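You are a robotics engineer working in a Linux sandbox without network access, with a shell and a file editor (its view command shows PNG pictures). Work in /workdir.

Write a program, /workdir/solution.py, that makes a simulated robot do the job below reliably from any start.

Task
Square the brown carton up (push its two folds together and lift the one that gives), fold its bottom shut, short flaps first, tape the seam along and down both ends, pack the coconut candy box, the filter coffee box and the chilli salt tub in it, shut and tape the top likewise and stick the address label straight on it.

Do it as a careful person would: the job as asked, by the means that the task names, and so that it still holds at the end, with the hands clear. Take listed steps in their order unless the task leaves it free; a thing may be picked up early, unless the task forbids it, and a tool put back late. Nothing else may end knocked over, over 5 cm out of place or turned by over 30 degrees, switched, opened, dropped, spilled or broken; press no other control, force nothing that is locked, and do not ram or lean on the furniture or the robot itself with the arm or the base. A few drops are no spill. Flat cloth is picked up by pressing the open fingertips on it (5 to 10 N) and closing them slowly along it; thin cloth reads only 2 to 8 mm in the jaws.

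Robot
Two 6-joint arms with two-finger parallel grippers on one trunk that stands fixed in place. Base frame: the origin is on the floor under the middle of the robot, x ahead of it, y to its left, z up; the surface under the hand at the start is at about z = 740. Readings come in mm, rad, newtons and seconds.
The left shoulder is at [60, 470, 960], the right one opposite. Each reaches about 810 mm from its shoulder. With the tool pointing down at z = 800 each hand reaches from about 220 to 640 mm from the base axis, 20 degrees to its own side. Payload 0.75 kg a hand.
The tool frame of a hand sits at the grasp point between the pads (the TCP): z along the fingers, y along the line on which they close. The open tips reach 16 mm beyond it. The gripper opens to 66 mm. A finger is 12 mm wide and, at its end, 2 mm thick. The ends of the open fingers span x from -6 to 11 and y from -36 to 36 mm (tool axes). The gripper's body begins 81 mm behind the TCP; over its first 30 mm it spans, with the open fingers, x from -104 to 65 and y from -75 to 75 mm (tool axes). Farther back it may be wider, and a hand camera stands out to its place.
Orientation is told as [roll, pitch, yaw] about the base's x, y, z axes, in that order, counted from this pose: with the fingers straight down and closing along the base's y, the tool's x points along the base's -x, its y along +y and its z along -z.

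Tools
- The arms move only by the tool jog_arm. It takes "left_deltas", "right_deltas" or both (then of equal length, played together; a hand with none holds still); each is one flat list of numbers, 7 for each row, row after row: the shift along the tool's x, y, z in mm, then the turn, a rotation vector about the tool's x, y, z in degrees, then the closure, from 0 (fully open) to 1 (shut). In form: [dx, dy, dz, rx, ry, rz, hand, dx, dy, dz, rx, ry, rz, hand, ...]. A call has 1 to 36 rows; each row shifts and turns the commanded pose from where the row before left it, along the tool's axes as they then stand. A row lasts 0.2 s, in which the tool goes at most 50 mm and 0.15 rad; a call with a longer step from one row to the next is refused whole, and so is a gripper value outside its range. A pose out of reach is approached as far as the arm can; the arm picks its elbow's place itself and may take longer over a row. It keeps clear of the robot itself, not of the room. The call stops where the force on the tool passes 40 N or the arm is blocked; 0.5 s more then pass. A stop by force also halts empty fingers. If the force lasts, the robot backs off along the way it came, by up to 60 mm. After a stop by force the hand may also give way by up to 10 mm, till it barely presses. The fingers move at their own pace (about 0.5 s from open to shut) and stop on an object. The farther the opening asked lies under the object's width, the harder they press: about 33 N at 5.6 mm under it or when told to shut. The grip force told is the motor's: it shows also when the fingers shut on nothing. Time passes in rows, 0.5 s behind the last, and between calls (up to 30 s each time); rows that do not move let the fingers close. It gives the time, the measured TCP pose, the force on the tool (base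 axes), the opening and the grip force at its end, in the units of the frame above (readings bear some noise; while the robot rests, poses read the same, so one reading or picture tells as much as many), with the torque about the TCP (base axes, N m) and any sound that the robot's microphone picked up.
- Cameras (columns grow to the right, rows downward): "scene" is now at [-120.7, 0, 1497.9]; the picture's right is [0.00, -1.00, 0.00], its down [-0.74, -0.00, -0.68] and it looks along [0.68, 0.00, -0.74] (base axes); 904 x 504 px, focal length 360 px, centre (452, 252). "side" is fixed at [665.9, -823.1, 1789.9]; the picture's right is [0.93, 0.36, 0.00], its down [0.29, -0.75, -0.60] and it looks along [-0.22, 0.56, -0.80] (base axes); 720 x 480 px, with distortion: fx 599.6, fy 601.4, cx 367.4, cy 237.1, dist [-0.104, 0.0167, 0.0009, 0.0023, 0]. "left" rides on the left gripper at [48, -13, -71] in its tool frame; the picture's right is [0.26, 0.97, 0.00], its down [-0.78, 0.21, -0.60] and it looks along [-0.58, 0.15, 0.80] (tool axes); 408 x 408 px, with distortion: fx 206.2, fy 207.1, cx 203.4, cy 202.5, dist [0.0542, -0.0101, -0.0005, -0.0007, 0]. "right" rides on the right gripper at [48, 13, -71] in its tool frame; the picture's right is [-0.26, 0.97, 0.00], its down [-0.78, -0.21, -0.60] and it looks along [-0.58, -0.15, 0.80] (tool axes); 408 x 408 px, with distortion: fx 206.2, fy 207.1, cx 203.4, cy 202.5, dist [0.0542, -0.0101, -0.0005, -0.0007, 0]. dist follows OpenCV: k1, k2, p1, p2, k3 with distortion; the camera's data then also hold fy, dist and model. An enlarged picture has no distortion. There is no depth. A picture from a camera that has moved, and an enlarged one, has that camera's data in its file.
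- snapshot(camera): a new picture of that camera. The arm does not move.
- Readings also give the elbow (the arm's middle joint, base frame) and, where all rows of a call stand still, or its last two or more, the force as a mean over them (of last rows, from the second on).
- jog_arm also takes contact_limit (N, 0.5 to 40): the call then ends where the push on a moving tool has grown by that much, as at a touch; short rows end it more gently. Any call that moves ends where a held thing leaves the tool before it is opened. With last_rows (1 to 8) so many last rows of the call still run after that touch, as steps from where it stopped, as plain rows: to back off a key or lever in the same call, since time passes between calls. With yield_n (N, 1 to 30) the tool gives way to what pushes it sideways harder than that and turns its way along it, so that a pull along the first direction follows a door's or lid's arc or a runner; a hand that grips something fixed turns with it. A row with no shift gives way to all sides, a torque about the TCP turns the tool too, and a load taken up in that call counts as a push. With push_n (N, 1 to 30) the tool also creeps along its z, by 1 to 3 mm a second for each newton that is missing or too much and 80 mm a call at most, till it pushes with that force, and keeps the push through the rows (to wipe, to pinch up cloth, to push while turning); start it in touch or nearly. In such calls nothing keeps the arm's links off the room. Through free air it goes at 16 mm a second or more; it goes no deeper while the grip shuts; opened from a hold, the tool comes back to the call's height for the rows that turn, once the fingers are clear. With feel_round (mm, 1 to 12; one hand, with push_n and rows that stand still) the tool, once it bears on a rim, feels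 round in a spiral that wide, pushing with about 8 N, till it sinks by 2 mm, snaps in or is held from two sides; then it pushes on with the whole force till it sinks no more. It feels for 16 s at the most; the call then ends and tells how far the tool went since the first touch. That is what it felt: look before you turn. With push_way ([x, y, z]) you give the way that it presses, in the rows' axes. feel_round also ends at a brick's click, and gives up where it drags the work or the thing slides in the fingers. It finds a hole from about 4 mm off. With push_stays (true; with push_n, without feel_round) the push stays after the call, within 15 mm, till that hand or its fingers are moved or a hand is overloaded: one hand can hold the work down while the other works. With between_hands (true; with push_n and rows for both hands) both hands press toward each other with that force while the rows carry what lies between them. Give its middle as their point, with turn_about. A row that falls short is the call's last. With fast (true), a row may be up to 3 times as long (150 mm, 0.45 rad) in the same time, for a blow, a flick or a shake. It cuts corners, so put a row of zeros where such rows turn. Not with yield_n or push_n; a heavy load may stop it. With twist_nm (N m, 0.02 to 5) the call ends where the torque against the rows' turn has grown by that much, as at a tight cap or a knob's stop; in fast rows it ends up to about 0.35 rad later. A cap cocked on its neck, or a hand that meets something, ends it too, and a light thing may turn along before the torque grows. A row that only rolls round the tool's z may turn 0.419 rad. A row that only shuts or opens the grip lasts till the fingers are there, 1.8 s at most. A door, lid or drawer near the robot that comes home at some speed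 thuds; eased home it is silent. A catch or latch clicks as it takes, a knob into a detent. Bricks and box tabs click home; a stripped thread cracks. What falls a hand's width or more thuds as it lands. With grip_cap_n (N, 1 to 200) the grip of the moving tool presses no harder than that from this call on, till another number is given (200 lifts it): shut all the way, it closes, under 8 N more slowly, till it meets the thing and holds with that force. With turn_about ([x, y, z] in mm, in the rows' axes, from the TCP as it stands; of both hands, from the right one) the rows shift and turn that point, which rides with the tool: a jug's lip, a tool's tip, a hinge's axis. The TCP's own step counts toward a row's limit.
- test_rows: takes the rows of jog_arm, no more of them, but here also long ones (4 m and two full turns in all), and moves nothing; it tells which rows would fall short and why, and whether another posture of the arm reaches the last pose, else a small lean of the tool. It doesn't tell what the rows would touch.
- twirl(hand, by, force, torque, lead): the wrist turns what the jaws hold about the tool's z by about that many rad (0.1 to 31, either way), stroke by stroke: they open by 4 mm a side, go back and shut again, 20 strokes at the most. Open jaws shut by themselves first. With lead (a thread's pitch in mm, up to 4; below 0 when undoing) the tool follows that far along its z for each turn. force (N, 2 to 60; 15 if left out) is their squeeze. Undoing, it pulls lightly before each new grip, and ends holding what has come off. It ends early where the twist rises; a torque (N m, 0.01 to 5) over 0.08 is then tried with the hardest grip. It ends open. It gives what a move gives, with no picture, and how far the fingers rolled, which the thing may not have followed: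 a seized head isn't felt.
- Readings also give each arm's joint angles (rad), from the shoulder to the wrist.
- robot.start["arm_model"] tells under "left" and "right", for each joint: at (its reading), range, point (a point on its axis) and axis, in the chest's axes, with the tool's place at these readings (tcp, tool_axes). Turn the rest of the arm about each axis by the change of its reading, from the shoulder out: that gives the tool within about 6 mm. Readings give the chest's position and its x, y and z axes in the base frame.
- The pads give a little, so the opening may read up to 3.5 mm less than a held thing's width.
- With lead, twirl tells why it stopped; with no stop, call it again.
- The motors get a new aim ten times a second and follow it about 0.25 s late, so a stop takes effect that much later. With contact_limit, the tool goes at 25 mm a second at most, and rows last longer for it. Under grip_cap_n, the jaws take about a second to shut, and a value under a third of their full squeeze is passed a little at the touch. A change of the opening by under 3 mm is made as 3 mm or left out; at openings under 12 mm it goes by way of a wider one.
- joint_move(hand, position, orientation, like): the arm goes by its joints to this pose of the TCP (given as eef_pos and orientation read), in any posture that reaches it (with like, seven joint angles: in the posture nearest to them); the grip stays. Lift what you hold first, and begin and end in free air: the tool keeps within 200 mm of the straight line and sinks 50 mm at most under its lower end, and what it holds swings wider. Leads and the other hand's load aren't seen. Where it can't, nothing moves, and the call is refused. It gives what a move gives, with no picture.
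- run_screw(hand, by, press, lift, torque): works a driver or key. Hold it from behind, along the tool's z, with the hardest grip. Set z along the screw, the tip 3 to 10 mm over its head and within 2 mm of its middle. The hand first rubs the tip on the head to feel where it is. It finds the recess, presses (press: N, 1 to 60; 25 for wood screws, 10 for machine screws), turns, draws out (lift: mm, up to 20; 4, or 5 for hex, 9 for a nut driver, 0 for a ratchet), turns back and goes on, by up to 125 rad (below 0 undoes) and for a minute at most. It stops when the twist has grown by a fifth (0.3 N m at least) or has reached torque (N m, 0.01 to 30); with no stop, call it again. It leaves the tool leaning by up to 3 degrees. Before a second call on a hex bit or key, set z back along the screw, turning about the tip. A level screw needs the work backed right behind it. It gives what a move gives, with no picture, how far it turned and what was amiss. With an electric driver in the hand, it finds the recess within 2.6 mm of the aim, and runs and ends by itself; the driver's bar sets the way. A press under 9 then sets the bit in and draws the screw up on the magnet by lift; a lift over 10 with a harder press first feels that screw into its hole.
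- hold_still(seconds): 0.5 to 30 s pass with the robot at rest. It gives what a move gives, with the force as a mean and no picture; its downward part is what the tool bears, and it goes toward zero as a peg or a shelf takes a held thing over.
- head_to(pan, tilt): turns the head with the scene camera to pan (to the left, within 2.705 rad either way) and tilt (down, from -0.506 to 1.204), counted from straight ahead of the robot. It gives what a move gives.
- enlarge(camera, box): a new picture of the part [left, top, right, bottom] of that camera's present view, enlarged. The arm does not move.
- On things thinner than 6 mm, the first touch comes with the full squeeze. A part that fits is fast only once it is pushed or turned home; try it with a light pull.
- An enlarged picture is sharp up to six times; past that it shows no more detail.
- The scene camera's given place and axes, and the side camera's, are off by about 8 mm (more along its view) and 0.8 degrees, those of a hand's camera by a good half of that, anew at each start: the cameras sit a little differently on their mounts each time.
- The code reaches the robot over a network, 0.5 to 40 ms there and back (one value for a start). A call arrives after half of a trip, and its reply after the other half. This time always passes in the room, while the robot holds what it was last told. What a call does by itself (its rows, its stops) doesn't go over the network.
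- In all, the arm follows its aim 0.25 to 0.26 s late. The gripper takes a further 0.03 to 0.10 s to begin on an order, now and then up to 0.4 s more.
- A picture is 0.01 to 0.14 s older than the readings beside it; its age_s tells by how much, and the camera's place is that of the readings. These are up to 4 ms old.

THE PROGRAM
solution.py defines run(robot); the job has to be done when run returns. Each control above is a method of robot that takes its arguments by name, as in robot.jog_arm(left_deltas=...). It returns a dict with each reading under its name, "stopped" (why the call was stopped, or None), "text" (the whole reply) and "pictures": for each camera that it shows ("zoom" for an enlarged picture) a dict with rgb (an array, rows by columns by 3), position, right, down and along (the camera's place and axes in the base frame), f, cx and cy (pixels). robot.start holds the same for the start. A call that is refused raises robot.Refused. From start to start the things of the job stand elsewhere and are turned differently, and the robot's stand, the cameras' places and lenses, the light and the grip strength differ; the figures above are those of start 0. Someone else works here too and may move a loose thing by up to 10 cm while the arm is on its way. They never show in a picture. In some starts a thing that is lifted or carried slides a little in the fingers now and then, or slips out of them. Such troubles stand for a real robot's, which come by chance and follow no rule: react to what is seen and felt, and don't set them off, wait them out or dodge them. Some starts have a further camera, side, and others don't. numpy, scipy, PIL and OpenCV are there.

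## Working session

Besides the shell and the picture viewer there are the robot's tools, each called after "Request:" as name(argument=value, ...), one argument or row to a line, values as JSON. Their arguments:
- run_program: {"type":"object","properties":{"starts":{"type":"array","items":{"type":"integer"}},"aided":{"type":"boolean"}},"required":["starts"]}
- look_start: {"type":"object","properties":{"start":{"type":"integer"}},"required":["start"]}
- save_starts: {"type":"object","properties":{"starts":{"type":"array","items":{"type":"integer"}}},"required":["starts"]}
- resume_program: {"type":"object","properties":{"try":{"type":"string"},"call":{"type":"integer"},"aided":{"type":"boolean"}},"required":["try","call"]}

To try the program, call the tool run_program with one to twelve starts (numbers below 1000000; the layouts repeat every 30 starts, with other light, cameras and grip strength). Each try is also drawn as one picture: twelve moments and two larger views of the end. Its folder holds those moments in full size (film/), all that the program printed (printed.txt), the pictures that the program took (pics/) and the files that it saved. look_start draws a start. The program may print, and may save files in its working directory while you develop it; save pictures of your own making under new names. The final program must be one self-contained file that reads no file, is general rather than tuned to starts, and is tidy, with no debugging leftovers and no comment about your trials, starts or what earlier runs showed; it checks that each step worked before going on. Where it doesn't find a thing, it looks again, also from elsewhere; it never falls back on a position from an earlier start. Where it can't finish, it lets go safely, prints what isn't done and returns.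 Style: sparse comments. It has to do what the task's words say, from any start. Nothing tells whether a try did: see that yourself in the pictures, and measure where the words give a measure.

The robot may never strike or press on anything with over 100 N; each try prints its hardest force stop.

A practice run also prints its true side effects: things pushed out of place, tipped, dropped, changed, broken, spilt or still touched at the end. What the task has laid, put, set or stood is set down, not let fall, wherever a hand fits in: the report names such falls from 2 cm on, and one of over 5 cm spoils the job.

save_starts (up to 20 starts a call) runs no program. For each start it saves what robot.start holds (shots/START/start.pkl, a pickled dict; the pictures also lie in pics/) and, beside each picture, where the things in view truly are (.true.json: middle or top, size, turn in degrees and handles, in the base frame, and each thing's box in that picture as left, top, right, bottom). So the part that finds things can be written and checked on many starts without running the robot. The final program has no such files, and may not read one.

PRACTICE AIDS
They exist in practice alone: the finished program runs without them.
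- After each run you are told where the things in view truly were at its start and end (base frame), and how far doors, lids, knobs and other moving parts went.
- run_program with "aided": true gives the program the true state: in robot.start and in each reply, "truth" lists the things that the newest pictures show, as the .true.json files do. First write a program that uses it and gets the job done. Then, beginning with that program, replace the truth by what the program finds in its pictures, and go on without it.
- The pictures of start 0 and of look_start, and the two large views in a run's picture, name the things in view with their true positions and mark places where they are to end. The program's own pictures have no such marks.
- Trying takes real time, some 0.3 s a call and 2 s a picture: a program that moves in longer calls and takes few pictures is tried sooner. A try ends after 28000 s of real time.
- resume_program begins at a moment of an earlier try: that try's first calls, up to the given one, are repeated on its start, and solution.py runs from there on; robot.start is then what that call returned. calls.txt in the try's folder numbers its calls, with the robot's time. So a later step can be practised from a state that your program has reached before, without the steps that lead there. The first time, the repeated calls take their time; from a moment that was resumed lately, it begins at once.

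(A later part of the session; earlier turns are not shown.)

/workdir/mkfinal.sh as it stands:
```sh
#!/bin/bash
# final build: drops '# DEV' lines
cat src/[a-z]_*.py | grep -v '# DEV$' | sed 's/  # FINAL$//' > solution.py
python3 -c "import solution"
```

```bash
cd /workdir
cp keep/sol_103.py solution.py
grep -nE "^(hover|on|at|off) aim|held gun|MARK|Trouble" runs/108_start204/log.txt | cut -c1-190 | tail -62
```

```text
22:MARK square_up 135 t 162
30:MARK stand 161 t 194
48:MARK shut 215 t 269
51:held gun [-18 13.5 -6.2] 0.96 [-80 -37 232.2] | true roller in tool [-78.6 -22.7 226.3] turn [-1.2 -18.4 -3.1]
52:held gun [12.5 20.6 -10.6] 0.96 [42.6 -37.2 245.2] | true roller in tool [41.4 -23.2 240.7] turn [-1.7 11.8 -1.8]
53:held gun [25 21 -13.2] 0.9 [90.8 -36.9 228.3] | true roller in tool [94.8 -26.6 225.6] turn [-1.3 26 -2.9]
55:hover aim [1 0 84] lag [2 4 2] w22 true [-2 0 87] psi 41 tilt -1 F[7 0 1] box [-4 -2 0] 
56:on aim [1 0 63] lag [1 -4 0] w22 true [-4 -4 66] psi 40 tilt -2 F[4 -3 8] box [-4 -2 0] ['rip']
57:at aim [1 -70 63] lag [-2 -4 -5] w22 true [-3 -66 65] psi 42 tilt -2 F[-4 3 -4] box [-4 -2 0] ['rip']
61:hover aim [-2 138 -12] lag [0 1 1] w22 true [-6 130 -6] psi 2 tilt -1 F[-5 -13 -11] box [-4 -2 0] ['snap']
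62:on aim [-2 106 -12] lag [-1 -1 0] w23 true [-2 128 -9] psi 9 tilt -1 F[5 20 0] box [-4 -2 0] 
63:at aim [-2 106 60] lag [12 -28 4] w22 true [12 70 66] psi 5 tilt 0 F[0 -1 -4] box [-4 -2 0] ['rip, rip']
64:hover aim [0 60 84] lag [2 2 2] w22 true [3 56 86] psi 24 tilt -0 F[5 6 4] box [-4 -2 0] ['rip']
65:on aim [0 60 68] lag [-1 -4 -1] w22 true [0 49 66] psi 24 tilt -1 F[3 3 8] box [-4 -2 0] ['snap, rip']
66:at aim [0 95 68] lag [3 -4 -1] w22 true [3 84 66] psi 24 tilt -0 F[-3 -6 -1] box [-4 -2 0] ['rip']
67:at aim [5 -138 68] lag [-6 -11 -12] w22 true [1 -147 55] psi 29 tilt -2 F[-5 3 -10] box [-4 -2 0] ['rip, rip, rip, rip']
68:hover aim [-2 -150 34] lag [2 4 3] w22 true [4 -144 41] psi 65 tilt 0 F[0 1 -2] box [-4 -2 0] 
69:on aim [-2 -118 34] lag [-3 1 5] w23 true [0 -127 25] psi 60 tilt 1 F[2 -16 -4] box [-4 -2 0] ['rip']
70:at aim [-2 -118 49] lag [-1 2 3] w23 true [2 -128 36] psi 59 tilt 1 F[0 -8 -11] box [-4 -2 0] ['rip']
71:at aim [-2 -118 -2] lag [3 1 7] w23 true [6 -127 -8] psi 60 tilt 1 F[2 -12 1] box [-4 -2 0] ['rip']
72:at aim [-2 -118 -2] lag [2 6 10] w23 true [3 -128 -4] psi 38 tilt 1 F[0 -11 -7] box [-4 -2 0] ['snap']
73:off aim [-2 -245 18] lag [0 4 1] w23 true [2 -256 13] psi 26 tilt 0 F[-4 5 -8] box [-4 -2 0] 
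80:MARK tape 323 t 394
90:MARK turn_over 349 t 427
93:Trouble packing the goods: the coconut candy box has been moved.
128:MARK pack 524 t 608
144:MARK shut 574 t 680
147:held gun [-17 13.1 -6.2] 0.96 [-75.9 -37 233.1] | true roller in tool [-76.2 -22.1 228.7] turn [-1.3 -17.4 -3.1]
148:held gun [15 18 -12.1] 0.95 [50.8 -37.1 240.1] | true roller in tool [51 -24.5 239.3] turn [-1.5 14.5 -2.6]
150:hover aim [1 0 84] lag [2 4 4] w22 true [1 5 94] psi 41 tilt -0 F[7 1 0] box [-3 -4 -2] 
151:on aim [1 0 60] lag [-2 -2 -1] w22 true [-6 1 65] psi 41 tilt -1 F[3 -2 6] box [-3 -4 -2] ['rip']
152:at aim [1 -70 60] lag [-4 -4 -6] w22 true [-5 -63 65] psi 42 tilt -1 F[-6 4 -4] box [-3 -4 -2] ['rip, rip']
156:hover aim [-2 138 -12] lag [1 2 -2] w22 true [-1 134 -6] psi 3 tilt -0 F[-7 -11 -9] box [-3 -4 -2] ['snap']
157:on aim [-2 102 -12] lag [1 -1 -1] w23 true [-3 126 -6] psi 9 tilt -1 F[6 18 -2] box [-3 -4 -2] ['rip']
158:at aim [-2 102 60] lag [10 -25 1] w22 true [7 74 66] psi 5 tilt 0 F[1 1 -6] box [-3 -4 -2] ['snap, rip, rip']
159:hover aim [0 60 84] lag [2 -1 2] w22 true [0 56 89] psi 25 tilt -0 F[7 5 1] box [-3 -4 -2] 
160:on aim [0 60 62] lag [0 -5 0] w22 true [-2 52 66] psi 24 tilt -0 F[5 2 8] box [-3 -4 -2] ['snap, rip']
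161:at aim [0 95 62] lag [0 -4 0] w22 true [-2 88 66] psi 25 tilt -1 F[-4 -6 1] box [-3 -4 -2] ['rip']
162:at aim [5 -138 62] lag [-8 -8 -11] w22 true [-5 -138 57] psi 30 tilt -1 F[-5 2 -8] box [-3 -4 -2] ['rip, rip, rip, rip']
163:hover aim [-2 -150 34] lag [2 4 4] w22 true [2 -141 48] psi 66 tilt 0 F[-1 1 -3] box [-3 -4 -2] 
164:on aim [-2 -1 34] lag [-11 19 21] w22 true [-13 23 65] psi 69 tilt -1 F[5 -5 -5] box [-3 -4 -2] ['snap, rip']
165:at aim [-2 -1 49] lag [-9 17 15] w22 true [-13 22 73] psi 68 tilt -2 F[-1 0 -10] box [-3 -4 -2] ['snap']
166:at aim [-2 -1 -2] lag [-3 22 30] w23 true [-4 36 65] psi 77 tilt 0 F[2 -3 9] box [-3 -4 -2] ['rip']
167:at aim [-2 -1 -2] lag [27 19 42] w23 true [-3 40 66] psi 55 tilt -2 F[-4 -17 14] box [-3 -4 -2] 
168:off aim [-2 -246 18] lag [4 1 1] w23 true [-14 -259 18] psi 26 tilt -3 F[-2 3 -7] box [-3 -4 -2] ['rip, rip', 'rip, snap']
175:Trouble taping the top: the tape does not cover the seam and both ends.
191:held gun [-14 16.5 -6.8] 0.96 [-65.2 -37.1 239.7] | true roller in tool [-61.2 -22.8 234.3] turn [-1.3 -13.4 -2.4]
192:held gun [13.2 21.8 -12.2] 0.96 [44.3 -37.2 245.6] | true roller in tool [42 -23.5 242.2] turn [-1.7 12.4 -3.8]
196:hover aim [0 138 -12] lag [0 0 -1] w22 true [0 132 -2] psi 2 tilt 0 F[-8 -13 -9] box [-2 -4 -2] 
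197:on aim [0 100 -12] lag [-1 0 0] w23 true [-1 127 -3] psi 10 tilt -0 F[8 20 -2] box [-2 -4 -2] ['rip']
198:at aim [0 100 60] lag [9 -30 -3] w22 true [10 63 66] psi 4 tilt -0 F[0 1 -9] box [-2 -4 -2] ['snap, rip, rip']
199:hover aim [2 60 84] lag [4 1 1] w22 true [2 54 91] psi 24 tilt -0 F[6 6 1] box [-2 -4 -2] 
200:on aim [2 60 61] lag [-1 -3 -1] w22 true [-1 52 66] psi 24 tilt -0 F[4 5 9] box [-2 -4 -2] ['snap, rip']
201:at aim [2 95 61] lag [1 -3 -1] w22 true [3 87 66] psi 25 tilt 1 F[-4 -6 0] box [-2 -4 -2] ['rip']
202:at aim [7 -138 61] lag [-9 -8 -12] w22 true [-4 -142 57] psi 30 tilt -1 F[-6 3 -9] box [-2 -4 -2] ['rip, rip, rip, rip']
203:hover aim [0 -151 34] lag [-1 4 4] w22 true [0 -145 49] psi 66 tilt 1 F[1 0 -2] box [-2 -4 -2] 
204:on aim [0 -8 34] lag [-11 19 21] w22 true [-10 11 64] psi 68 tilt -0 F[6 -4 -3] box [-2 -4 -2] ['snap']
205:at aim [0 -8 49] lag [-10 17 15] w22 true [-9 10 73] psi 68 tilt -0 F[0 0 -10] box [-2 -4 -2] 
206:at aim [0 -8 -2] lag [-9 23 29] w23 true [-9 27 66] psi 77 tilt -0 F[1 -2 7] box [-2 -4 -2] ['rip']
207:at aim [0 -8 -2] lag [13 28 39] w23 true [-3 40 66] psi 55 tilt -1 F[-5 -14 11] box [-2 -4 -2] ['rip']
208:off aim [0 -246 18] lag [2 2 1] w23 true [-9 -261 20] psi 25 tilt -1 F[0 2 -8] box [-2 -4 -2] ['rip, rip', 'rip, snap']
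215:Trouble taping the top: the tape does not cover the seam and both ends.
```

```bash
cd /workdir && ls && wc -l src/*.py && cat src/g_tape.py
```

```text
dev
fitk.py
fitlag.py
fitlag2.py
keep
lay.py
mk.sh
mk2.sh
mk3.sh
mkfinal.sh
mont.py
pics
runs
shots
solution.py
src
st.py
stages.txt
stages2.txt
start0
t1.py
t10.py
t11.py
t12.py
t13.py
t2.py
t3.py
t4.py
t5.py
t6.py
t7.py
t8.py
t9.py
tab.py
v
  158 src/a_geom.py
  284 src/b_robot.py
  414 src/c_vision.py
  164 src/d_start.py
  308 src/e_erect.py
  122 src/f_close.py
  402 src/g_tape.py
  209 src/h_pack.py
  117 src/i_label.py
   50 src/z_run.py
 2228 total


# ---------------------------------------------------------------- the tape gun

IN_LINE = frame(-X, Z)


def gun_in_hand(tilt, slip, across):
    """The gun's pose in the tool's axes."""
    R = Rx(1) @ Ry(tilt) @ IN_LINE
    return Pose(vec(across, 0, 6) + R @ (X * slip - GRIP), R)


def find_held_gun(sight, hand):
    def placed(*parts):
        return lambda *x: [hand.place(gun_in_hand(*x).place(points)) for points in parts]

    layer = placed(GUN_HANDLE, GUN_ROLL), ['card', 'red'], ['table', 'white']
    x, quality = sight.fit([layer], [(tilt, 0, -4) for tilt in range(-45, 31, 15)], (4, 6, 3), doubt=vec(90, 20, 4))
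    print('held gun', x.round(1), round(quality, 2), gun_in_hand(*x).at(*ROLLER).round(1), end=' ')  # DEV
    if quality < .7 or abs(x[1]) > 45 or sight.share(placed(GUN_ROLL)(*x), 'card') < .15:
        raise Failed('the tape gun is not seen in the hand')
    return x


def see_held_gun(job):
    """Look at the hanging gun edge-on, and make its roller the working point."""
    rig, right = job.rig, job.right
    hand = Pose(*right.now[:2])
    x = find_held_gun(rig.look(hand.at(0, 0, 100), 320), hand)
    job.gun = gun_in_hand(*x)
    right.load = job.gun.at(30, 0, 0), Z * 4.5
    print(gun_rel(job))  # DEV
    return x[0]


def look_down(job, x, y):
    """A picture from the right hand, held that far from the work place."""
    job.right.enter([Way(job.work + vec(x, y, 300), aimed(35, 100), OPEN)])
    sight = job.right.look()
    job.right.park()
    return sight


def see_gun(job, expected):
    """A fallen gun may lie behind or beside the carton, where the hand sees more of it than the head."""
    if job.gun_left:
        return search(job.rig, lambda sight: find_gun(sight, expected), expected.P)
    find = partial(find_fallen_gun, carton=job.box.place(carton_shape(90, LONG_DOWN, STRAIGHT)))
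    for turn in range(3):
        place = (None, (110, -110), (-10, -190))[(job.tries // 2 + turn) % 3]
        with suppress(Failed):
            return find(look_down(job, *place)) if place else search(job.rig, find, expected.P, 460)
    raise Failed('the tape gun is not seen')


def showing_gun(job, lean=0):
    P = vec(job.work[0] + 60, -500, TABLE + 290)
    return Way(P, Rz(heading(P - job.rig.wide.origin) + 90) @ Ry(-lean) @ DOWN, 0)


def on_edge(gun):
    return abs(gun.R[2, 2]) < .5


def hand_room(job, way):
    """How far the hand keeps from the carton and the robot's trunk."""
    return clearance(hand_points(way), [(job.box, vec(88, 118, 85)), TRUNK])


def draw_gun(job, gun):
    """Press on top of the roll and draw it to the open table; if it stands on edge, across, until it falls over."""
    right, hub = job.right, gun.at(*HUB)
    top, along, sink = hub + Z * 26, unit((showing_gun(job).P - Y * 40 - hub) * vec(1, 1, 0)), 0
    if on_edge(gun):
        top, along, sink = hub + Z * 54, gun.R[:, 2] * (1 if gun.R[:, 2] @ along > .3 else -1), 17

    def path(R):
        return [Way(top + along * by + Z * up, R, 0, -Z * force) for by, up, force in (
            (0, 90, 0), (0, 20, 0), (0, 0, 0), (0, 0, 6), (45, 0, 6), (90, -sink, 3 if sink else 6), (90, 90, 0))]

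    def worth(ways):
        return right.best_posture(ways)[0] > 0, min(20, *[hand_room(job, way) for way in ways])

    out, inward = heading(top - SHOULDER['right']), heading(job.box.P - top)
    ways = max((path(aimed(*lean)) for lean in ((out, 80), (out, 100), (inward, 65), (inward, 50))), key=worth)
    right.enter(ways)
    right.go(*ways[1:], step=12)
    right.park()


def lay_gun_flat(job, gun):
    """Take a leaning gun by the neck of its handle and lay it on the open table."""
    right, flat = job.right, Pose(vec(job.work[0] + 20, -490, GUN_HEIGHT), Rz(-20))

    def at_neck(pose, gap):
        return Way(pose.at(-52, -17, -10), aimed(heading(pose.R[:, 0]), 108), gap)

    ways = [at_neck(gun, 58).backed(110), at_neck(gun, 58), at_neck(gun, 0), at_neck(flat, 0).moved(Z * 50),
            at_neck(flat, 0), at_neck(flat, 58), at_neck(flat, 58).backed(100)]
    right.enter(ways)
    for way in ways[1:]:
        right.go(way, step=12, hold=3)
        print('lay', lags(job))  # DEV
    right.park()


def lifting(job, gun, lean):
    """Down to the handle and up with it. An upturned gun is taken with the hand turned round, a far one is drawn nearer."""
    yaw, upturned, P = heading(gun.R[:, 0]), gun.R[2, 2] < 0, gun.at(*GRIP)
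    out = (P - SHOULDER['right']) * vec(1, 1, 0)

    def way(up, lean, ahead=0, gap=58, twist=1.):
        nearer = unit(out) * max(0, norm(out) - 470) * up / 250 * (not gap)
        turn = np.clip(wrap(yaw + 180 * upturned - heading(out)), -168, 168) * twist
        R = Rz(heading(out) + turn) @ Ry(lean if upturned else -lean) @ DOWN
        return Way(P + Rz(yaw) @ vec(ahead, 0, up) - nearer, R, gap)

    untwist = [way(260, 0, -20, 0, .5)] * bool(upturned or abs(gun.yaw) > 80)
    return [way(110, lean), way(40, lean), way(0, lean), way(80, lean, 10, 0), way(160, lean / 2, 0, 0),
            way(250, 0, -20, 0), *untwist, showing_gun(job)]


def find_gun_to_take(job):
    """Where the gun lies and how the hand leans to take it, after laying a fallen one flat, clear and within reach."""
    def worth(lean):
        ways = [way.moved(way.R @ TIP) for way in lifting(job, gun, lean)]
        return min(job.right.best_posture(ways)[0] / .03, min(hand_room(job, way) for way in ways[:4]) / 15, 1)

    gun = see_gun(job, job.gun_home)
    for _ in range(4):
        lean, leans = max((15, 0, -18), key=worth), .5 < gun.R[2, 2] < .95
        print('gun room', lean, round(worth(lean), 2), gun.R[2].round(1))  # DEV
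        if job.gun_left or worth(lean) > .6 and not on_edge(gun) and not leans:
            return gun, lean
        (lay_gun_flat if leans else draw_gun)(job, gun)
        gun = see_gun(job, gun)
    raise Failed('the tape gun does not lie free')


def reaches_left_end(job):
    """Whether the gun is tilted far enough in the fingers for that."""
    ways = [rolling(job, ON_END + 12, DOWN_END, 3), rolling(job, ON_END - 10, LID + 6, 8)]
    return job.right.best_posture([way.moved(-way.R @ job.gun.at(*ROLLER)) for way in ways])[0] > .27


def take_gun(job):
    """Lift the gun by its handle; its weight swings it down until it hangs in line with the fingers."""
    right = job.right
    right.withdraw()
    gun, slant = find_gun_to_take(job)
    right.work_with(ZERO)
    right.enter(lifting(job, gun, slant))
    if job.gun_left:
        gun = see_gun(job, gun)
        if norm(gun.P - job.gun_left.P) > 15:
            job.gun_home = gun
        job.gun_left = gun
    ways = lifting(job, gun, slant)
    right.go(*ways[:2])
    right.go(ways[2], step=15)
    right.grip(0, grip_cap_n=200)
    if not 15 < right.gap < 28:
        right.grip(58)
        raise Failed('the handle of the tape gun is not in the fingers')
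    job.gun, job.gun_left = gun_in_hand(0, 0, -4), None
    right.mind('tape gun')
    right.load = Z * 60, Z * 3.5
    right.go(*ways[3:], step=20)
    lean = 17 - see_held_gun(job)
    for _ in range(3):
        right.go(showing_gun(job, lean), turn=.08, hold=2)
        right.go(showing_gun(job, 10), turn=.08, hold=1)
        if see_held_gun(job) > 9 and reaches_left_end(job):
            break
        lean += 10
    right.work_with(job.gun.at(*ROLLER))


def put_gun_back(job):
    """Stand the gun on its nose and let it down about that."""
    right, home = job.right, job.gun_home
    lean = max(heading(job.gun.R[::-2, 0]), 10) + 20
    right.work_with(ZERO)

    def way(pitch, slant, up=0):
        P = home.at(141, -17, -29) + home.R @ Ry(pitch) @ vec(-235, 0, 29)
        return Way(P + Z * up, home.R @ Ry(-slant) @ DOWN, 0)

    right.go(way(70, lean, 70), way(70, lean, 20), turn=.1)
    right.load = Z * 60, Z * 3
    right.go(way(68, lean), way(50, 28), way(30, 20), way(15, 15), way(0, 15, -1), step=14)
    right.load = ZERO, ZERO
    print('laid', lags(job), truth_gun(job).P)  # DEV
    right.grip(50)
    job.gun = None
    right.shift(Z * 130, step=25)
    right.work_with(TIP)
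    gun = search(job.rig, lambda sight: find_gun(sight, home), home.P)
    print('back', gun.P - home.P, gun.yaw - home.yaw)  # DEV
    if norm(gun.P - home.P) > 35 or abs(wrap(gun.yaw - home.yaw)) > 20:
        raise Failed('the tape gun is not back in its place')
    job.gun_left = gun


def return_gun(job):
    """Fetch the gun if it has fallen, or was not seen back in its place."""
    if not job.gun_left:
        see_box(job, LONG_DOWN)
        take_gun(job)
        put_gun_back(job)


# ---------------------------------------------------------------- taping

END = HALF_LENGTH + BOARD
ON_TOP, ON_END, DOWN_END = LID + 12.5, END + 12.5, LID - 66


def rolling(job, y, z, slant, x=0):
    """The roller at that place over the seam, with the gun slanting to the right."""
    box = job.box
    return Way(box.at(x + (-2, 0, -8, 6, -14, 12)[job.tries % 6], y, z), box.R @ Rx(slant) @ DOWN @ IN_LINE @ job.gun.R.T, 0)


def hover(job, *stations):
    job.right.go(*[rolling(job, *station) for station in stations], turn=.1)


def stroke(job, push, *stations):
    """Set the roller on at the first station with just that force, and roll it through the others."""
    rig, left, right = job.rig, job.left, job.right
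    push, ways = job.box.R @ push, [rolling(job, *station) for station in stations]
    hold = left.goal
    braced = hold.pushing(hold.F - push * vec(.7, .7, 0))
    widest = right.gap + 2.5
    trace(job, 'hover')  # DEV
    right.go(ways[0].moved(-14 * unit(push)), step=12)
    rig.both((braced, right.goal.pushing(push)), step=5)
    rig.settle(right, widest=widest)
    trace(job, 'on')  # DEV
    miss = right.goal.P - ways[0].P
    for way in ways[1:]:
        rig.both((braced, way.moved(miss).pushing(push)), step=10, turn=.08)
        trace(job, 'at')  # DEV
    rig.both((hold, ways[-1].moved(-10 * unit(push))), step=12)


def bare_spots(sight, box, spots):
    """Those of the spots (y, z) on the seam's line that look no different from the card beside them."""
    def tint(y, z, xs):
        return sight.tint(box.place(cuboid(xs, (y,), (z,))))

    print([round(norm(tint(*spot, range(-9, 10, 2)) - tint(*spot, [*range(-62, -40, 2), *range(42, 64, 2)])), 2) for spot in spots])  # DEV
    return [spot for spot in spots
            if norm(tint(*spot, range(-9, 10, 2)) - tint(*spot, [*range(-62, -40, 2), *range(42, 64, 2)])) < .07]


def seam_is_bare(job):
    return len(bare_spots(job.rig.look(job.box.at(0, 0, LID), 260), job.box, [(y, LID) for y in range(-45, 20, 10)])) > 3


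def tack(job):
    """A first piece of tape keeps the long flaps down."""
    hover(job, (-240, ON_TOP + 10, 30), (-130, ON_TOP + 40, 40), (0, ON_TOP + 18, 40, 3))
    stroke(job, -Z * 8, (0, ON_TOP, 40, 3), (-70, ON_TOP, 40, 3))
    hover(job, (-220, ON_TOP + 50, 40))
    if seam_is_bare(job):
        raise Failed('the tape has not taken')


def holding(box, x, height=0):
    return Way(box.at(x, 50, LID + height), box.R @ aimed(-42, 35), 0)


def hold_down(job, x):
    """The left fingertips press on the top, x from the seam."""
    left, box = job.left, job.box
    left.go(Way(left.goal.P), Way(left.goal.P + Z * 10), holding(box, x, 20), step=20)
    left.go(holding(box, x, 4), holding(box, x, 4).pushing(-Z * 20), step=10)
    job.rig.settle(left)


def run_tape(job):
    """Up the left end, along the seam and down the right end, where the blade cuts."""
    left, box = job.left, job.box
    left.withdraw()
    left.enter([holding(box, -54, 30).backed(60), holding(box, -54), holding(box, 0)])
    unmoved(job, SHUT)
    hold_down(job, -54)
    hover(job, (-110, ON_TOP + 45, 38), (ON_END + 22, ON_TOP + 25, 25), (ON_END + 18, LID - 20, 12), (ON_END + 12, DOWN_END, 3))
    stroke(job, -Y * 6, (ON_END - 10, DOWN_END, 3), (ON_END - 10, LID + 6, 8))
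    hover(job, (ON_END + 5, ON_TOP + 20, 15), (60, ON_TOP + 18, 25, 2))
    stroke(job, -Z * 8, (60, ON_TOP, 25, 2), (95, ON_TOP, 25, 2), (-END - 25, ON_TOP, 30, 7))
    hover(job, (-ON_END - 40, ON_TOP + 5, 45), (-ON_END - 25, LID - 20, 64))
    hold_down(job, 0)
    stroke(job, Y * 7, *[(-ON_END - 4, LID - depth, slant) for depth, slant in ((20, 64), (5, 64), (56, 64), (56, 42))])
    hover(job, (-ON_END - 120, DOWN_END + 30, 30))
    trace(job, 'off')  # DEV
    left.withdraw()


def clear_gun(job):
    """From wherever the roller is, take the gun up and to the right of the carton."""
    right, box = job.right, job.box
    _, y, z = (right.now.P - box.P) @ box.R
    if right.point[2] > 100 and y > -ON_END - 60:
        aside = 20 * np.sign(y) * (z < LID + 8)
        right.go(right.now.moved(box.R @ vec(0, aside, 10)), rolling(job, y + aside, ON_TOP + 40, 25 if y > 0 else 40),
                 rolling(job, -220, ON_TOP + 50, 40), step=20)


def check_tape(job):
    rig, box = job.rig, job.box
    views = at_ends(Pose(box.at(0, 0, LID + 10), box.R), END + 80, 32, 0, OPEN)
    rig.enter([raised(views, 40), views])
    rig.both(views)
    box = see_box(job, SHUT)
    bare = bare_spots(rig.look(box.at(0, 0, LID), 260), box, [(y, LID) for y in range(-104, 105, 13)])
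    depths = (12, 23, 34, 45) if job.tries < 4 else (12, 23, 34)
    for arm in rig.arms:
        bare += bare_spots(arm.look(), box, [(END * arm.outward[1], LID - depth) for depth in depths])
    return bare


def tape(job):
    return_gun(job)
    if not job.taped:
        hold_flaps(job)
        see_box(job, SHUT)
        take_gun(job)
        if seam_is_bare(job):
            tack(job)
        run_tape(job)
        job.taped = True
        put_gun_back(job)
    bare, job.taped = check_tape(job), False
    if bare:
        raise Failed('the tape does not cover the seam and both ends')


# ---------------------------------------------------------------- turning the carton upright

BALANCE, ROLLING = 10, INVERTED + 45


def turning(job, start, u, z, dip, reach=112):
    """Both hands at that part of the half turn from the start to the work place."""
    P = start.P + (job.work - start.P) * u
    return at_ends(Pose(vec(*P[:2], z), Rz(start.yaw * (1 - u))), reach, dip, 180 - 180 * u)


def half_turn(job, start):
    """From over the inverted carton's end walls to over the work place."""
    low = INVERTED - BALANCE
    stages = [(0, ROLLING, -20, 190), (0, low + 10, -20, 150), (0, low, -20, 130), (0, low, -20), (0, low + 30, -8)]
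    stages += [(u, ROLLING, 14 * u - 7) for u in np.linspace(0, 1, 13)[1:-1]] + [(1, INVERTED, 7)]
    return [turning(job, start, *stage) for stage in stages]


def clear_of_feeder(job):
    """Where the carton is, after sliding it if the left hand's camera would pass too near the label feeder."""
    def rooms(start):
        return [clearance(np.vstack([hand_points(way) for way in ways]), obstacles(job, carton=False))
                for ways in zip(*half_turn(job, start))]

    def worth(start):
        left, right = rooms(start)
        return min(left, 22) + min(right, 4) - norm(start.P - job.work) / 8 - abs(start.yaw) / 4

    box = centred(job, SHUT)
    print('turn rooms', np.round(rooms(box)))  # DEV
    if rooms(box)[0] > 10:
        return box
    best = max((Pose(job.work + vec(x, y, 0), Rz(yaw)) for x in (0, -15) for y in (0, -15, -30) for yaw in (0, 4, 8)), key=worth)
    print('better', best.P, best.yaw, np.round(rooms(best)))  # DEV
    return slide(job, SHUT, best.P, best.yaw) if rooms(best)[0] > rooms(box)[0] + 4 else box


def turn_over(job):
    """Squeeze the end walls at the carton's balance and roll it upright."""
    rig, start = job.rig, clear_of_feeder(job)
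    path = half_turn(job, start)

    def landing(up, dip=30, reach=112):
        return turning(job, start, 1, UPRIGHT + BALANCE + up, dip, reach)

    rig.enter(path + [landing(0), landing(70, 30, 190)])
    unmoved(job, SHUT)
    rig.both(*path[1:3])
    rig.both(path[3], squeezing(path[3], 16), step=10, hold=1)
    print('squeeze', lags(job), truth_box(job))  # DEV
    rig.both(squeezing(path[4], 16), step=10)
    print('lifted', lags(job), truth_box(job))  # DEV
    rig.both(*[squeezing(pair, 16) for pair in path[5:]], step=20, turn=.1)
    print('rolled', lags(job), truth_box(job))  # DEV
    rig.both(*[squeezing(landing(up, dip), 16) for up, dip in ((32, 13), (12, 23), (-4, 30))], step=12, hold=1)
    print('down', lags(job), truth_box(job))  # DEV
    rig.both(landing(-2), landing(2, 30, 125), step=8)
    rig.both(landing(70, 30, 190))
    job.box, job.folded = Pose(vec(*job.work[:2], UPRIGHT), np.eye(3)), False
    see_box(job, STRAIGHT)
```

```bash
cd /workdir && cat src/h_pack.py src/z_run.py
```

```text
# ---------------------------------------------------------------- packing

BITE, PACKING_DIP, FLOOR = 16, 65, -SHORT_HINGE

# The right end stays empty, for the short flap there is bent far in.
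Slot = namedtuple('Slot', 'x y azimuth roll offset')
SLOTS = {CANDY.name: Slot(27, 48, 0, 14, 14), TUB.name: Slot(-49, -10, 180, 0, 0), COFFEE.name: Slot(32, -10, 0, 0, 0)}


def footprint(good, pose):
    return pose.place(cuboid(np.linspace(-.5, .5, 7) * good.length, np.linspace(-.5, .5, 3) * good.width, (0,)))


class Grasp(namedtuple('Grasp', 'good turn dip offset')):
    """How the fingers take a good across its width."""

    def on(self, pose, up=0, gap=OPEN):
        P = pose.at(*Rz(self.turn) @ vec(self.offset, 0, self.good.height / 2 - BITE))
        return Way(P + Z * up, pose.R @ aimed(self.turn, self.dip), gap)


def grasps(job, good, pose, dips, offset=0):
    """The grasps that have room, the roomiest first."""
    options = [Grasp(good, turn, dip, offset) for dip in dips for turn in range(0, 360, 30 if good.axis == 'z' else 180)]
    rooms = {g: min(clearance(hand_points(g.on(pose, up)), obstacles(job, good)) for up in (0, 30, 60)) for g in options}
    return sorted((g for g in options if rooms[g] > 1), key=lambda g: -min(rooms[g], 8))


def into_carton(job, grasp, pose):
    box, (x, y, azimuth, roll, _) = job.box, SLOTS[grasp.good.name]
    R = box.R @ Rx(roll) @ aimed(azimuth, PACKING_DIP)
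    low = FLOOR + grasp.good.height - BITE + 2 + roll / 3
    stops = (x / 2, y / 3, 185), (x * .7, y / 2, 100), (x * .9, y / 2, 30), (x, y, low + 20), (x, y, low)
    lifted = grasp.on(pose, 90, 0)
    beside = box.at(10, 205, 185) if pose.P[1] > box.P[1] + 205 else vec(*pose.P[:2], box.P[2] + 185)
    return [lifted, Way(beside, lifted.towards(Way(ZERO, R), 2)[0].R, 0)] + [Way(box.at(*stop), R, 0) for stop in stops]


def looking_in(job, good):
    azimuth = SLOTS[good.name].azimuth
    return Way(job.box.at(15 * cos(azimuth), 0, 180), aimed(azimuth - 10, 103), OPEN)


def packing_grasp(job, good, pose):
    for grasp in grasps(job, good, pose, (PACKING_DIP,), SLOTS[good.name].offset):
        ways = [grasp.on(pose, 90), grasp.on(pose), *into_carton(job, grasp, pose), looking_in(job, good)]
        if job.right.best_posture(ways)[0] > .08:
            return grasp


def plan_handover(job, good):
    """A grasp for the left hand and a free place where the right hand can take the good."""
    pose, blocks = job.goods[good], obstacles(job, good)
    options = [g for g in grasps(job, good, pose, (85, 70, 55, 45))
               if job.left.best_posture([g.on(pose, 90), g.on(pose)])[0] > .08]
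    places = [(x, y, yaw) for x in range(300, 521, 25) for y in range(-20, 171, 25) for yaw in (0, 30, 60) if x > job.edge + 50]
    for x, y, yaw in sorted(places, key=lambda p: math.hypot(p[0] - job.work[0], p[1] - 50) + abs(p[2] - 30)):
        there = Pose(vec(x, y, pose.P[2]), Rz(yaw))
        if not options or clearance(footprint(good, there), blocks) < 22 or not packing_grasp(job, good, there):
            continue
        for grasp in options:
            for turn in (0, -60) if good.axis == 'z' else (0, 180):
                place = Pose(there.P, there.R @ Rz(turn - grasp.turn))
                ways = [grasp.on(pose, 90), grasp.on(pose), grasp.on(pose, 90), grasp.on(place, 90), grasp.on(place)]
                if clearance(hand_points(ways[-1]), blocks) > 5 and job.left.best_posture(ways)[0] > .08:
                    return grasp, place


def in_place(arm, good, pose, leeway):
    seen, quality = fit_good(arm.look(), good, [(*pose.P[:2], pose.yaw)], TABLE, ['table'])
    print('close', arm.side, good.colour, (seen.P - pose.P).round(1)[:2], round(wrap(seen.yaw - pose.yaw), 1), round(quality, 2), truth_good(arm, good, pose))  # DEV
    return quality > .5 and norm(seen.P - pose.P) < leeway and abs(wrap(seen.yaw - pose.yaw)) < .6 * leeway


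def has_in_fingers(arm, good):
    return min(abs(arm.gap + 1.5 - size) for size in (good.width, good.height)) < 4


def pick(job, arm, grasp, entry, onward):
    """Take the good, if the hand's camera still finds it in its place."""
    good, pose = grasp.good, job.goods[grasp.good]
    arm.enter([entry.opened(OPEN), grasp.on(pose, 90), grasp.on(pose)] + onward)
    arm.go(grasp.on(pose, 90), grasp.on(pose, 42), step=20)
    if not in_place(arm, good, pose, 23):
        raise Failed(f'the {good.name} has been moved')
    arm.go(grasp.on(pose, 26), grasp.on(pose, 8), step=8)
    if arm.now.P[2] - arm.goal.P[2] < 5:
        arm.go(grasp.on(pose), step=8)
        arm.grip(0, grip_cap_n=10)
    print('gripped', grasp[1:], lags(job))  # DEV
    if not has_in_fingers(arm, good) or not in_place(arm, good, pose, 38):
        arm.grip(OPEN)
        raise Failed(f'the {good.name} is not well in the fingers')


@contextmanager
def carrying(arm, good, ways):
    """Let go of the good afterwards; if it got no farther than half way, take it back to its place first."""
    start = arm.goal
    arm.load = TIP, Z * 1.2
    arm.mind(good.name)
    try:
        yield
    except Failed:
        if arm.held and arm.now.P[2] > ways[-1].P[2] + 25:
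            arm.go(Way(vec(*arm.now.P[:2], ways[1].P[2])), ways[1], ways[0], start, step=15)
        raise
    finally:
        print('carried', lags(arm), truth_good(arm, good, Pose(ways[-1].P, np.eye(3))), truth_box(arm)[:30])  # DEV
        arm.load = ZERO, ZERO
        arm.grip(min(OPEN, max(arm.gap, good.width) + 12))


def put_in(job, grasp, pose):
    right, good = job.right, grasp.good
    ways = into_carton(job, grasp, pose)
    pick(job, right, grasp, ways[1], ways + [looking_in(job, good)])
    job.carried = good
    with carrying(right, good, ways):
        right.go(*ways[:3], step=22)
        see_box(job, STRAIGHT)
        ways = into_carton(job, grasp, pose)
        if right.room(right.plan, ways[2:]) < 0:
            raise Failed('the carton has been moved out of reach')
        right.go(*ways[2:-2], step=22)
        right.go(*ways[-2:], step=12)
        if has_in_fingers(right, good):
            job.packed, job.carried = job.packed + [good], None
    right.go(*[way.opened(right.goal.gap) for way in ways[-2:1:-1]], step=20)
    if job.carried:
        look_inside(job, good)


def hand_over(job, grasp, place):
    left, good = job.left, grasp.good
    ways = [grasp.on(job.goods[good], 90, 0)] + [grasp.on(place, up, 0) for up in (90, 15, -1)]
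    pick(job, left, grasp, ways[0], ways)
    job.goods[good] = place
    with carrying(left, good, ways):
        left.go(*ways[:-2], step=22)
        left.go(*ways[-2:], step=12)
    left.shift(Z * 90, step=20)


def drag(job, good):
    """Slide a good that is hemmed in to where it has more room, under the fingertips."""
    left, pose, blocks = job.left, job.goods[good], obstacles(job, good)

    def worth(shift):
        rooms = [clearance(footprint(good, pose) + shift * u, blocks) for u in (.25, .5, .75, 1)]
        end = pose.P + shift
        free = min(rooms) > 0 and end[0] > job.edge + 50
        return free, min(rooms[-1], 70) - norm(end[:2] - (job.work[0], 170)) / 5

    shift = max((Rz(a) @ X * length for a in range(0, 360, 20) for length in (45, 90)), key=worth)
    top = Way(pose.at(0, 0, good.height / 2), aimed(heading(pose.P - SHOULDER['left']), 62), 16)
    path = [top.moved(Z * 15), top.pushing(-Z * 5), top.moved(shift).pushing(unit(shift) * 2 - Z * 5), top.moved(shift + Z * 20)]
    left.enter([top.moved(Z * 90)] + path)
    left.go(*path, step=10)


def look_inside(job, good):
    """Count the good as packed if the carton shows more of its colour from above than the others account for."""
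    right, box, view = job.right, job.box, looking_in(job, good)
    if right.parked:
        right.enter([view.moved(Z * 20), view])
    right.go(view)
    sight = right.look()
    Image.fromarray(sight.rgb).save(f'in{job.rig.n}.png')  # DEV

    def colour(g):
        return 'green' if g.colour == 'green' else 'warm'

    def top(g):
        return g.length * g.width * (math.pi / 4 if g.axis == 'z' else 1)

    inside = sight.draw([box.place(cuboid((-80, 80), (-110, 110), (FLOOR, FLOOR + 55)))]) > 0
    shown = sum(area for area, _ in sight.blobs(sight.colour(colour(good)) & inside, box.P[2] + FLOOR + 40, 300))
    print('inside', good.colour, round(shown), [round(top(g)) for g in job.packed + [good]], truth_good(job, good, box))  # DEV
    if shown > sum(top(g) for g in job.packed if colour(g) == colour(good)) + .4 * top(good):
        job.packed.append(good)
    job.carried = None


def pack_next(job):
    """Pack the first good that can be got at, or bring it nearer to that."""
    for good, pose in job.goods.items():
        if grasp := packing_grasp(job, good, pose):
            return put_in(job, grasp, pose)
        if plan := plan_handover(job, good):
            return hand_over(job, *plan)
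    drag(job, next(iter(job.goods)))


def pack(job):
    if job.carried:
        see_box(job, STRAIGHT)
        look_inside(job, job.carried)
    for _ in range(12):
        job.rig.withdraw()
        if len(job.packed) == len(GOODS):
            return
        centred(job, STRAIGHT)
        see_label(job)
        see_goods(job)
        pack_next(job)
    raise Failed('the goods did not get into the carton')


# ---------------------------------------------------------------- the job

STEPS = [('finding the things', survey, 2), ('squaring the carton up', square_up, 5), ('standing it bottom up', stand, 3),
         ('folding the bottom shut', shut, 4), ('taping the bottom', tape, 8), ('turning the carton upright', turn_over, 3),
         ('packing the goods', pack, 8), ('folding the top shut', shut, 4), ('taping the top', tape, 8),
         ('sticking the label on', stick_label, 4)]


def let_go(job):
    """Put the tape gun down if it is in the hand, and park both arms."""
    for _ in range(3):
        try:
            job.right.check_hold()
            if job.gun and job.right.held:
                clear_gun(job)
                put_gun_back(job)
            job.gun = None
            return job.rig.withdraw()
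        except TROUBLES as failure:
            print('While letting go:', failure)
    with suppress(*TROUBLES):
        job.rig.park()


def attempt(job, name, step, tries):
    tries = min(tries, TRIES)  # DEV
    for job.tries in range(tries):
        try:
            step(job)
            return True
        except TROUBLES as failure:
            print(f'Trouble {name}: {failure}.')
            trouble(job, failure)  # DEV
            let_go(job)
    return False


def run(robot):
    job = Job(Rig(robot))
    begin(job)  # DEV
    for done, step in enumerate(STEPS):
        if done < job.done: continue  # DEV
        if done >= LAST: return  # DEV
        if not attempt(job, *step):
            print('Not done:', ', '.join(name for name, _, _ in STEPS[done:]) + '.')
            return
        job.done = done + 1; mark(job, step[1].__name__)  # DEV
    print('The carton is packed, taped and labelled.')
```

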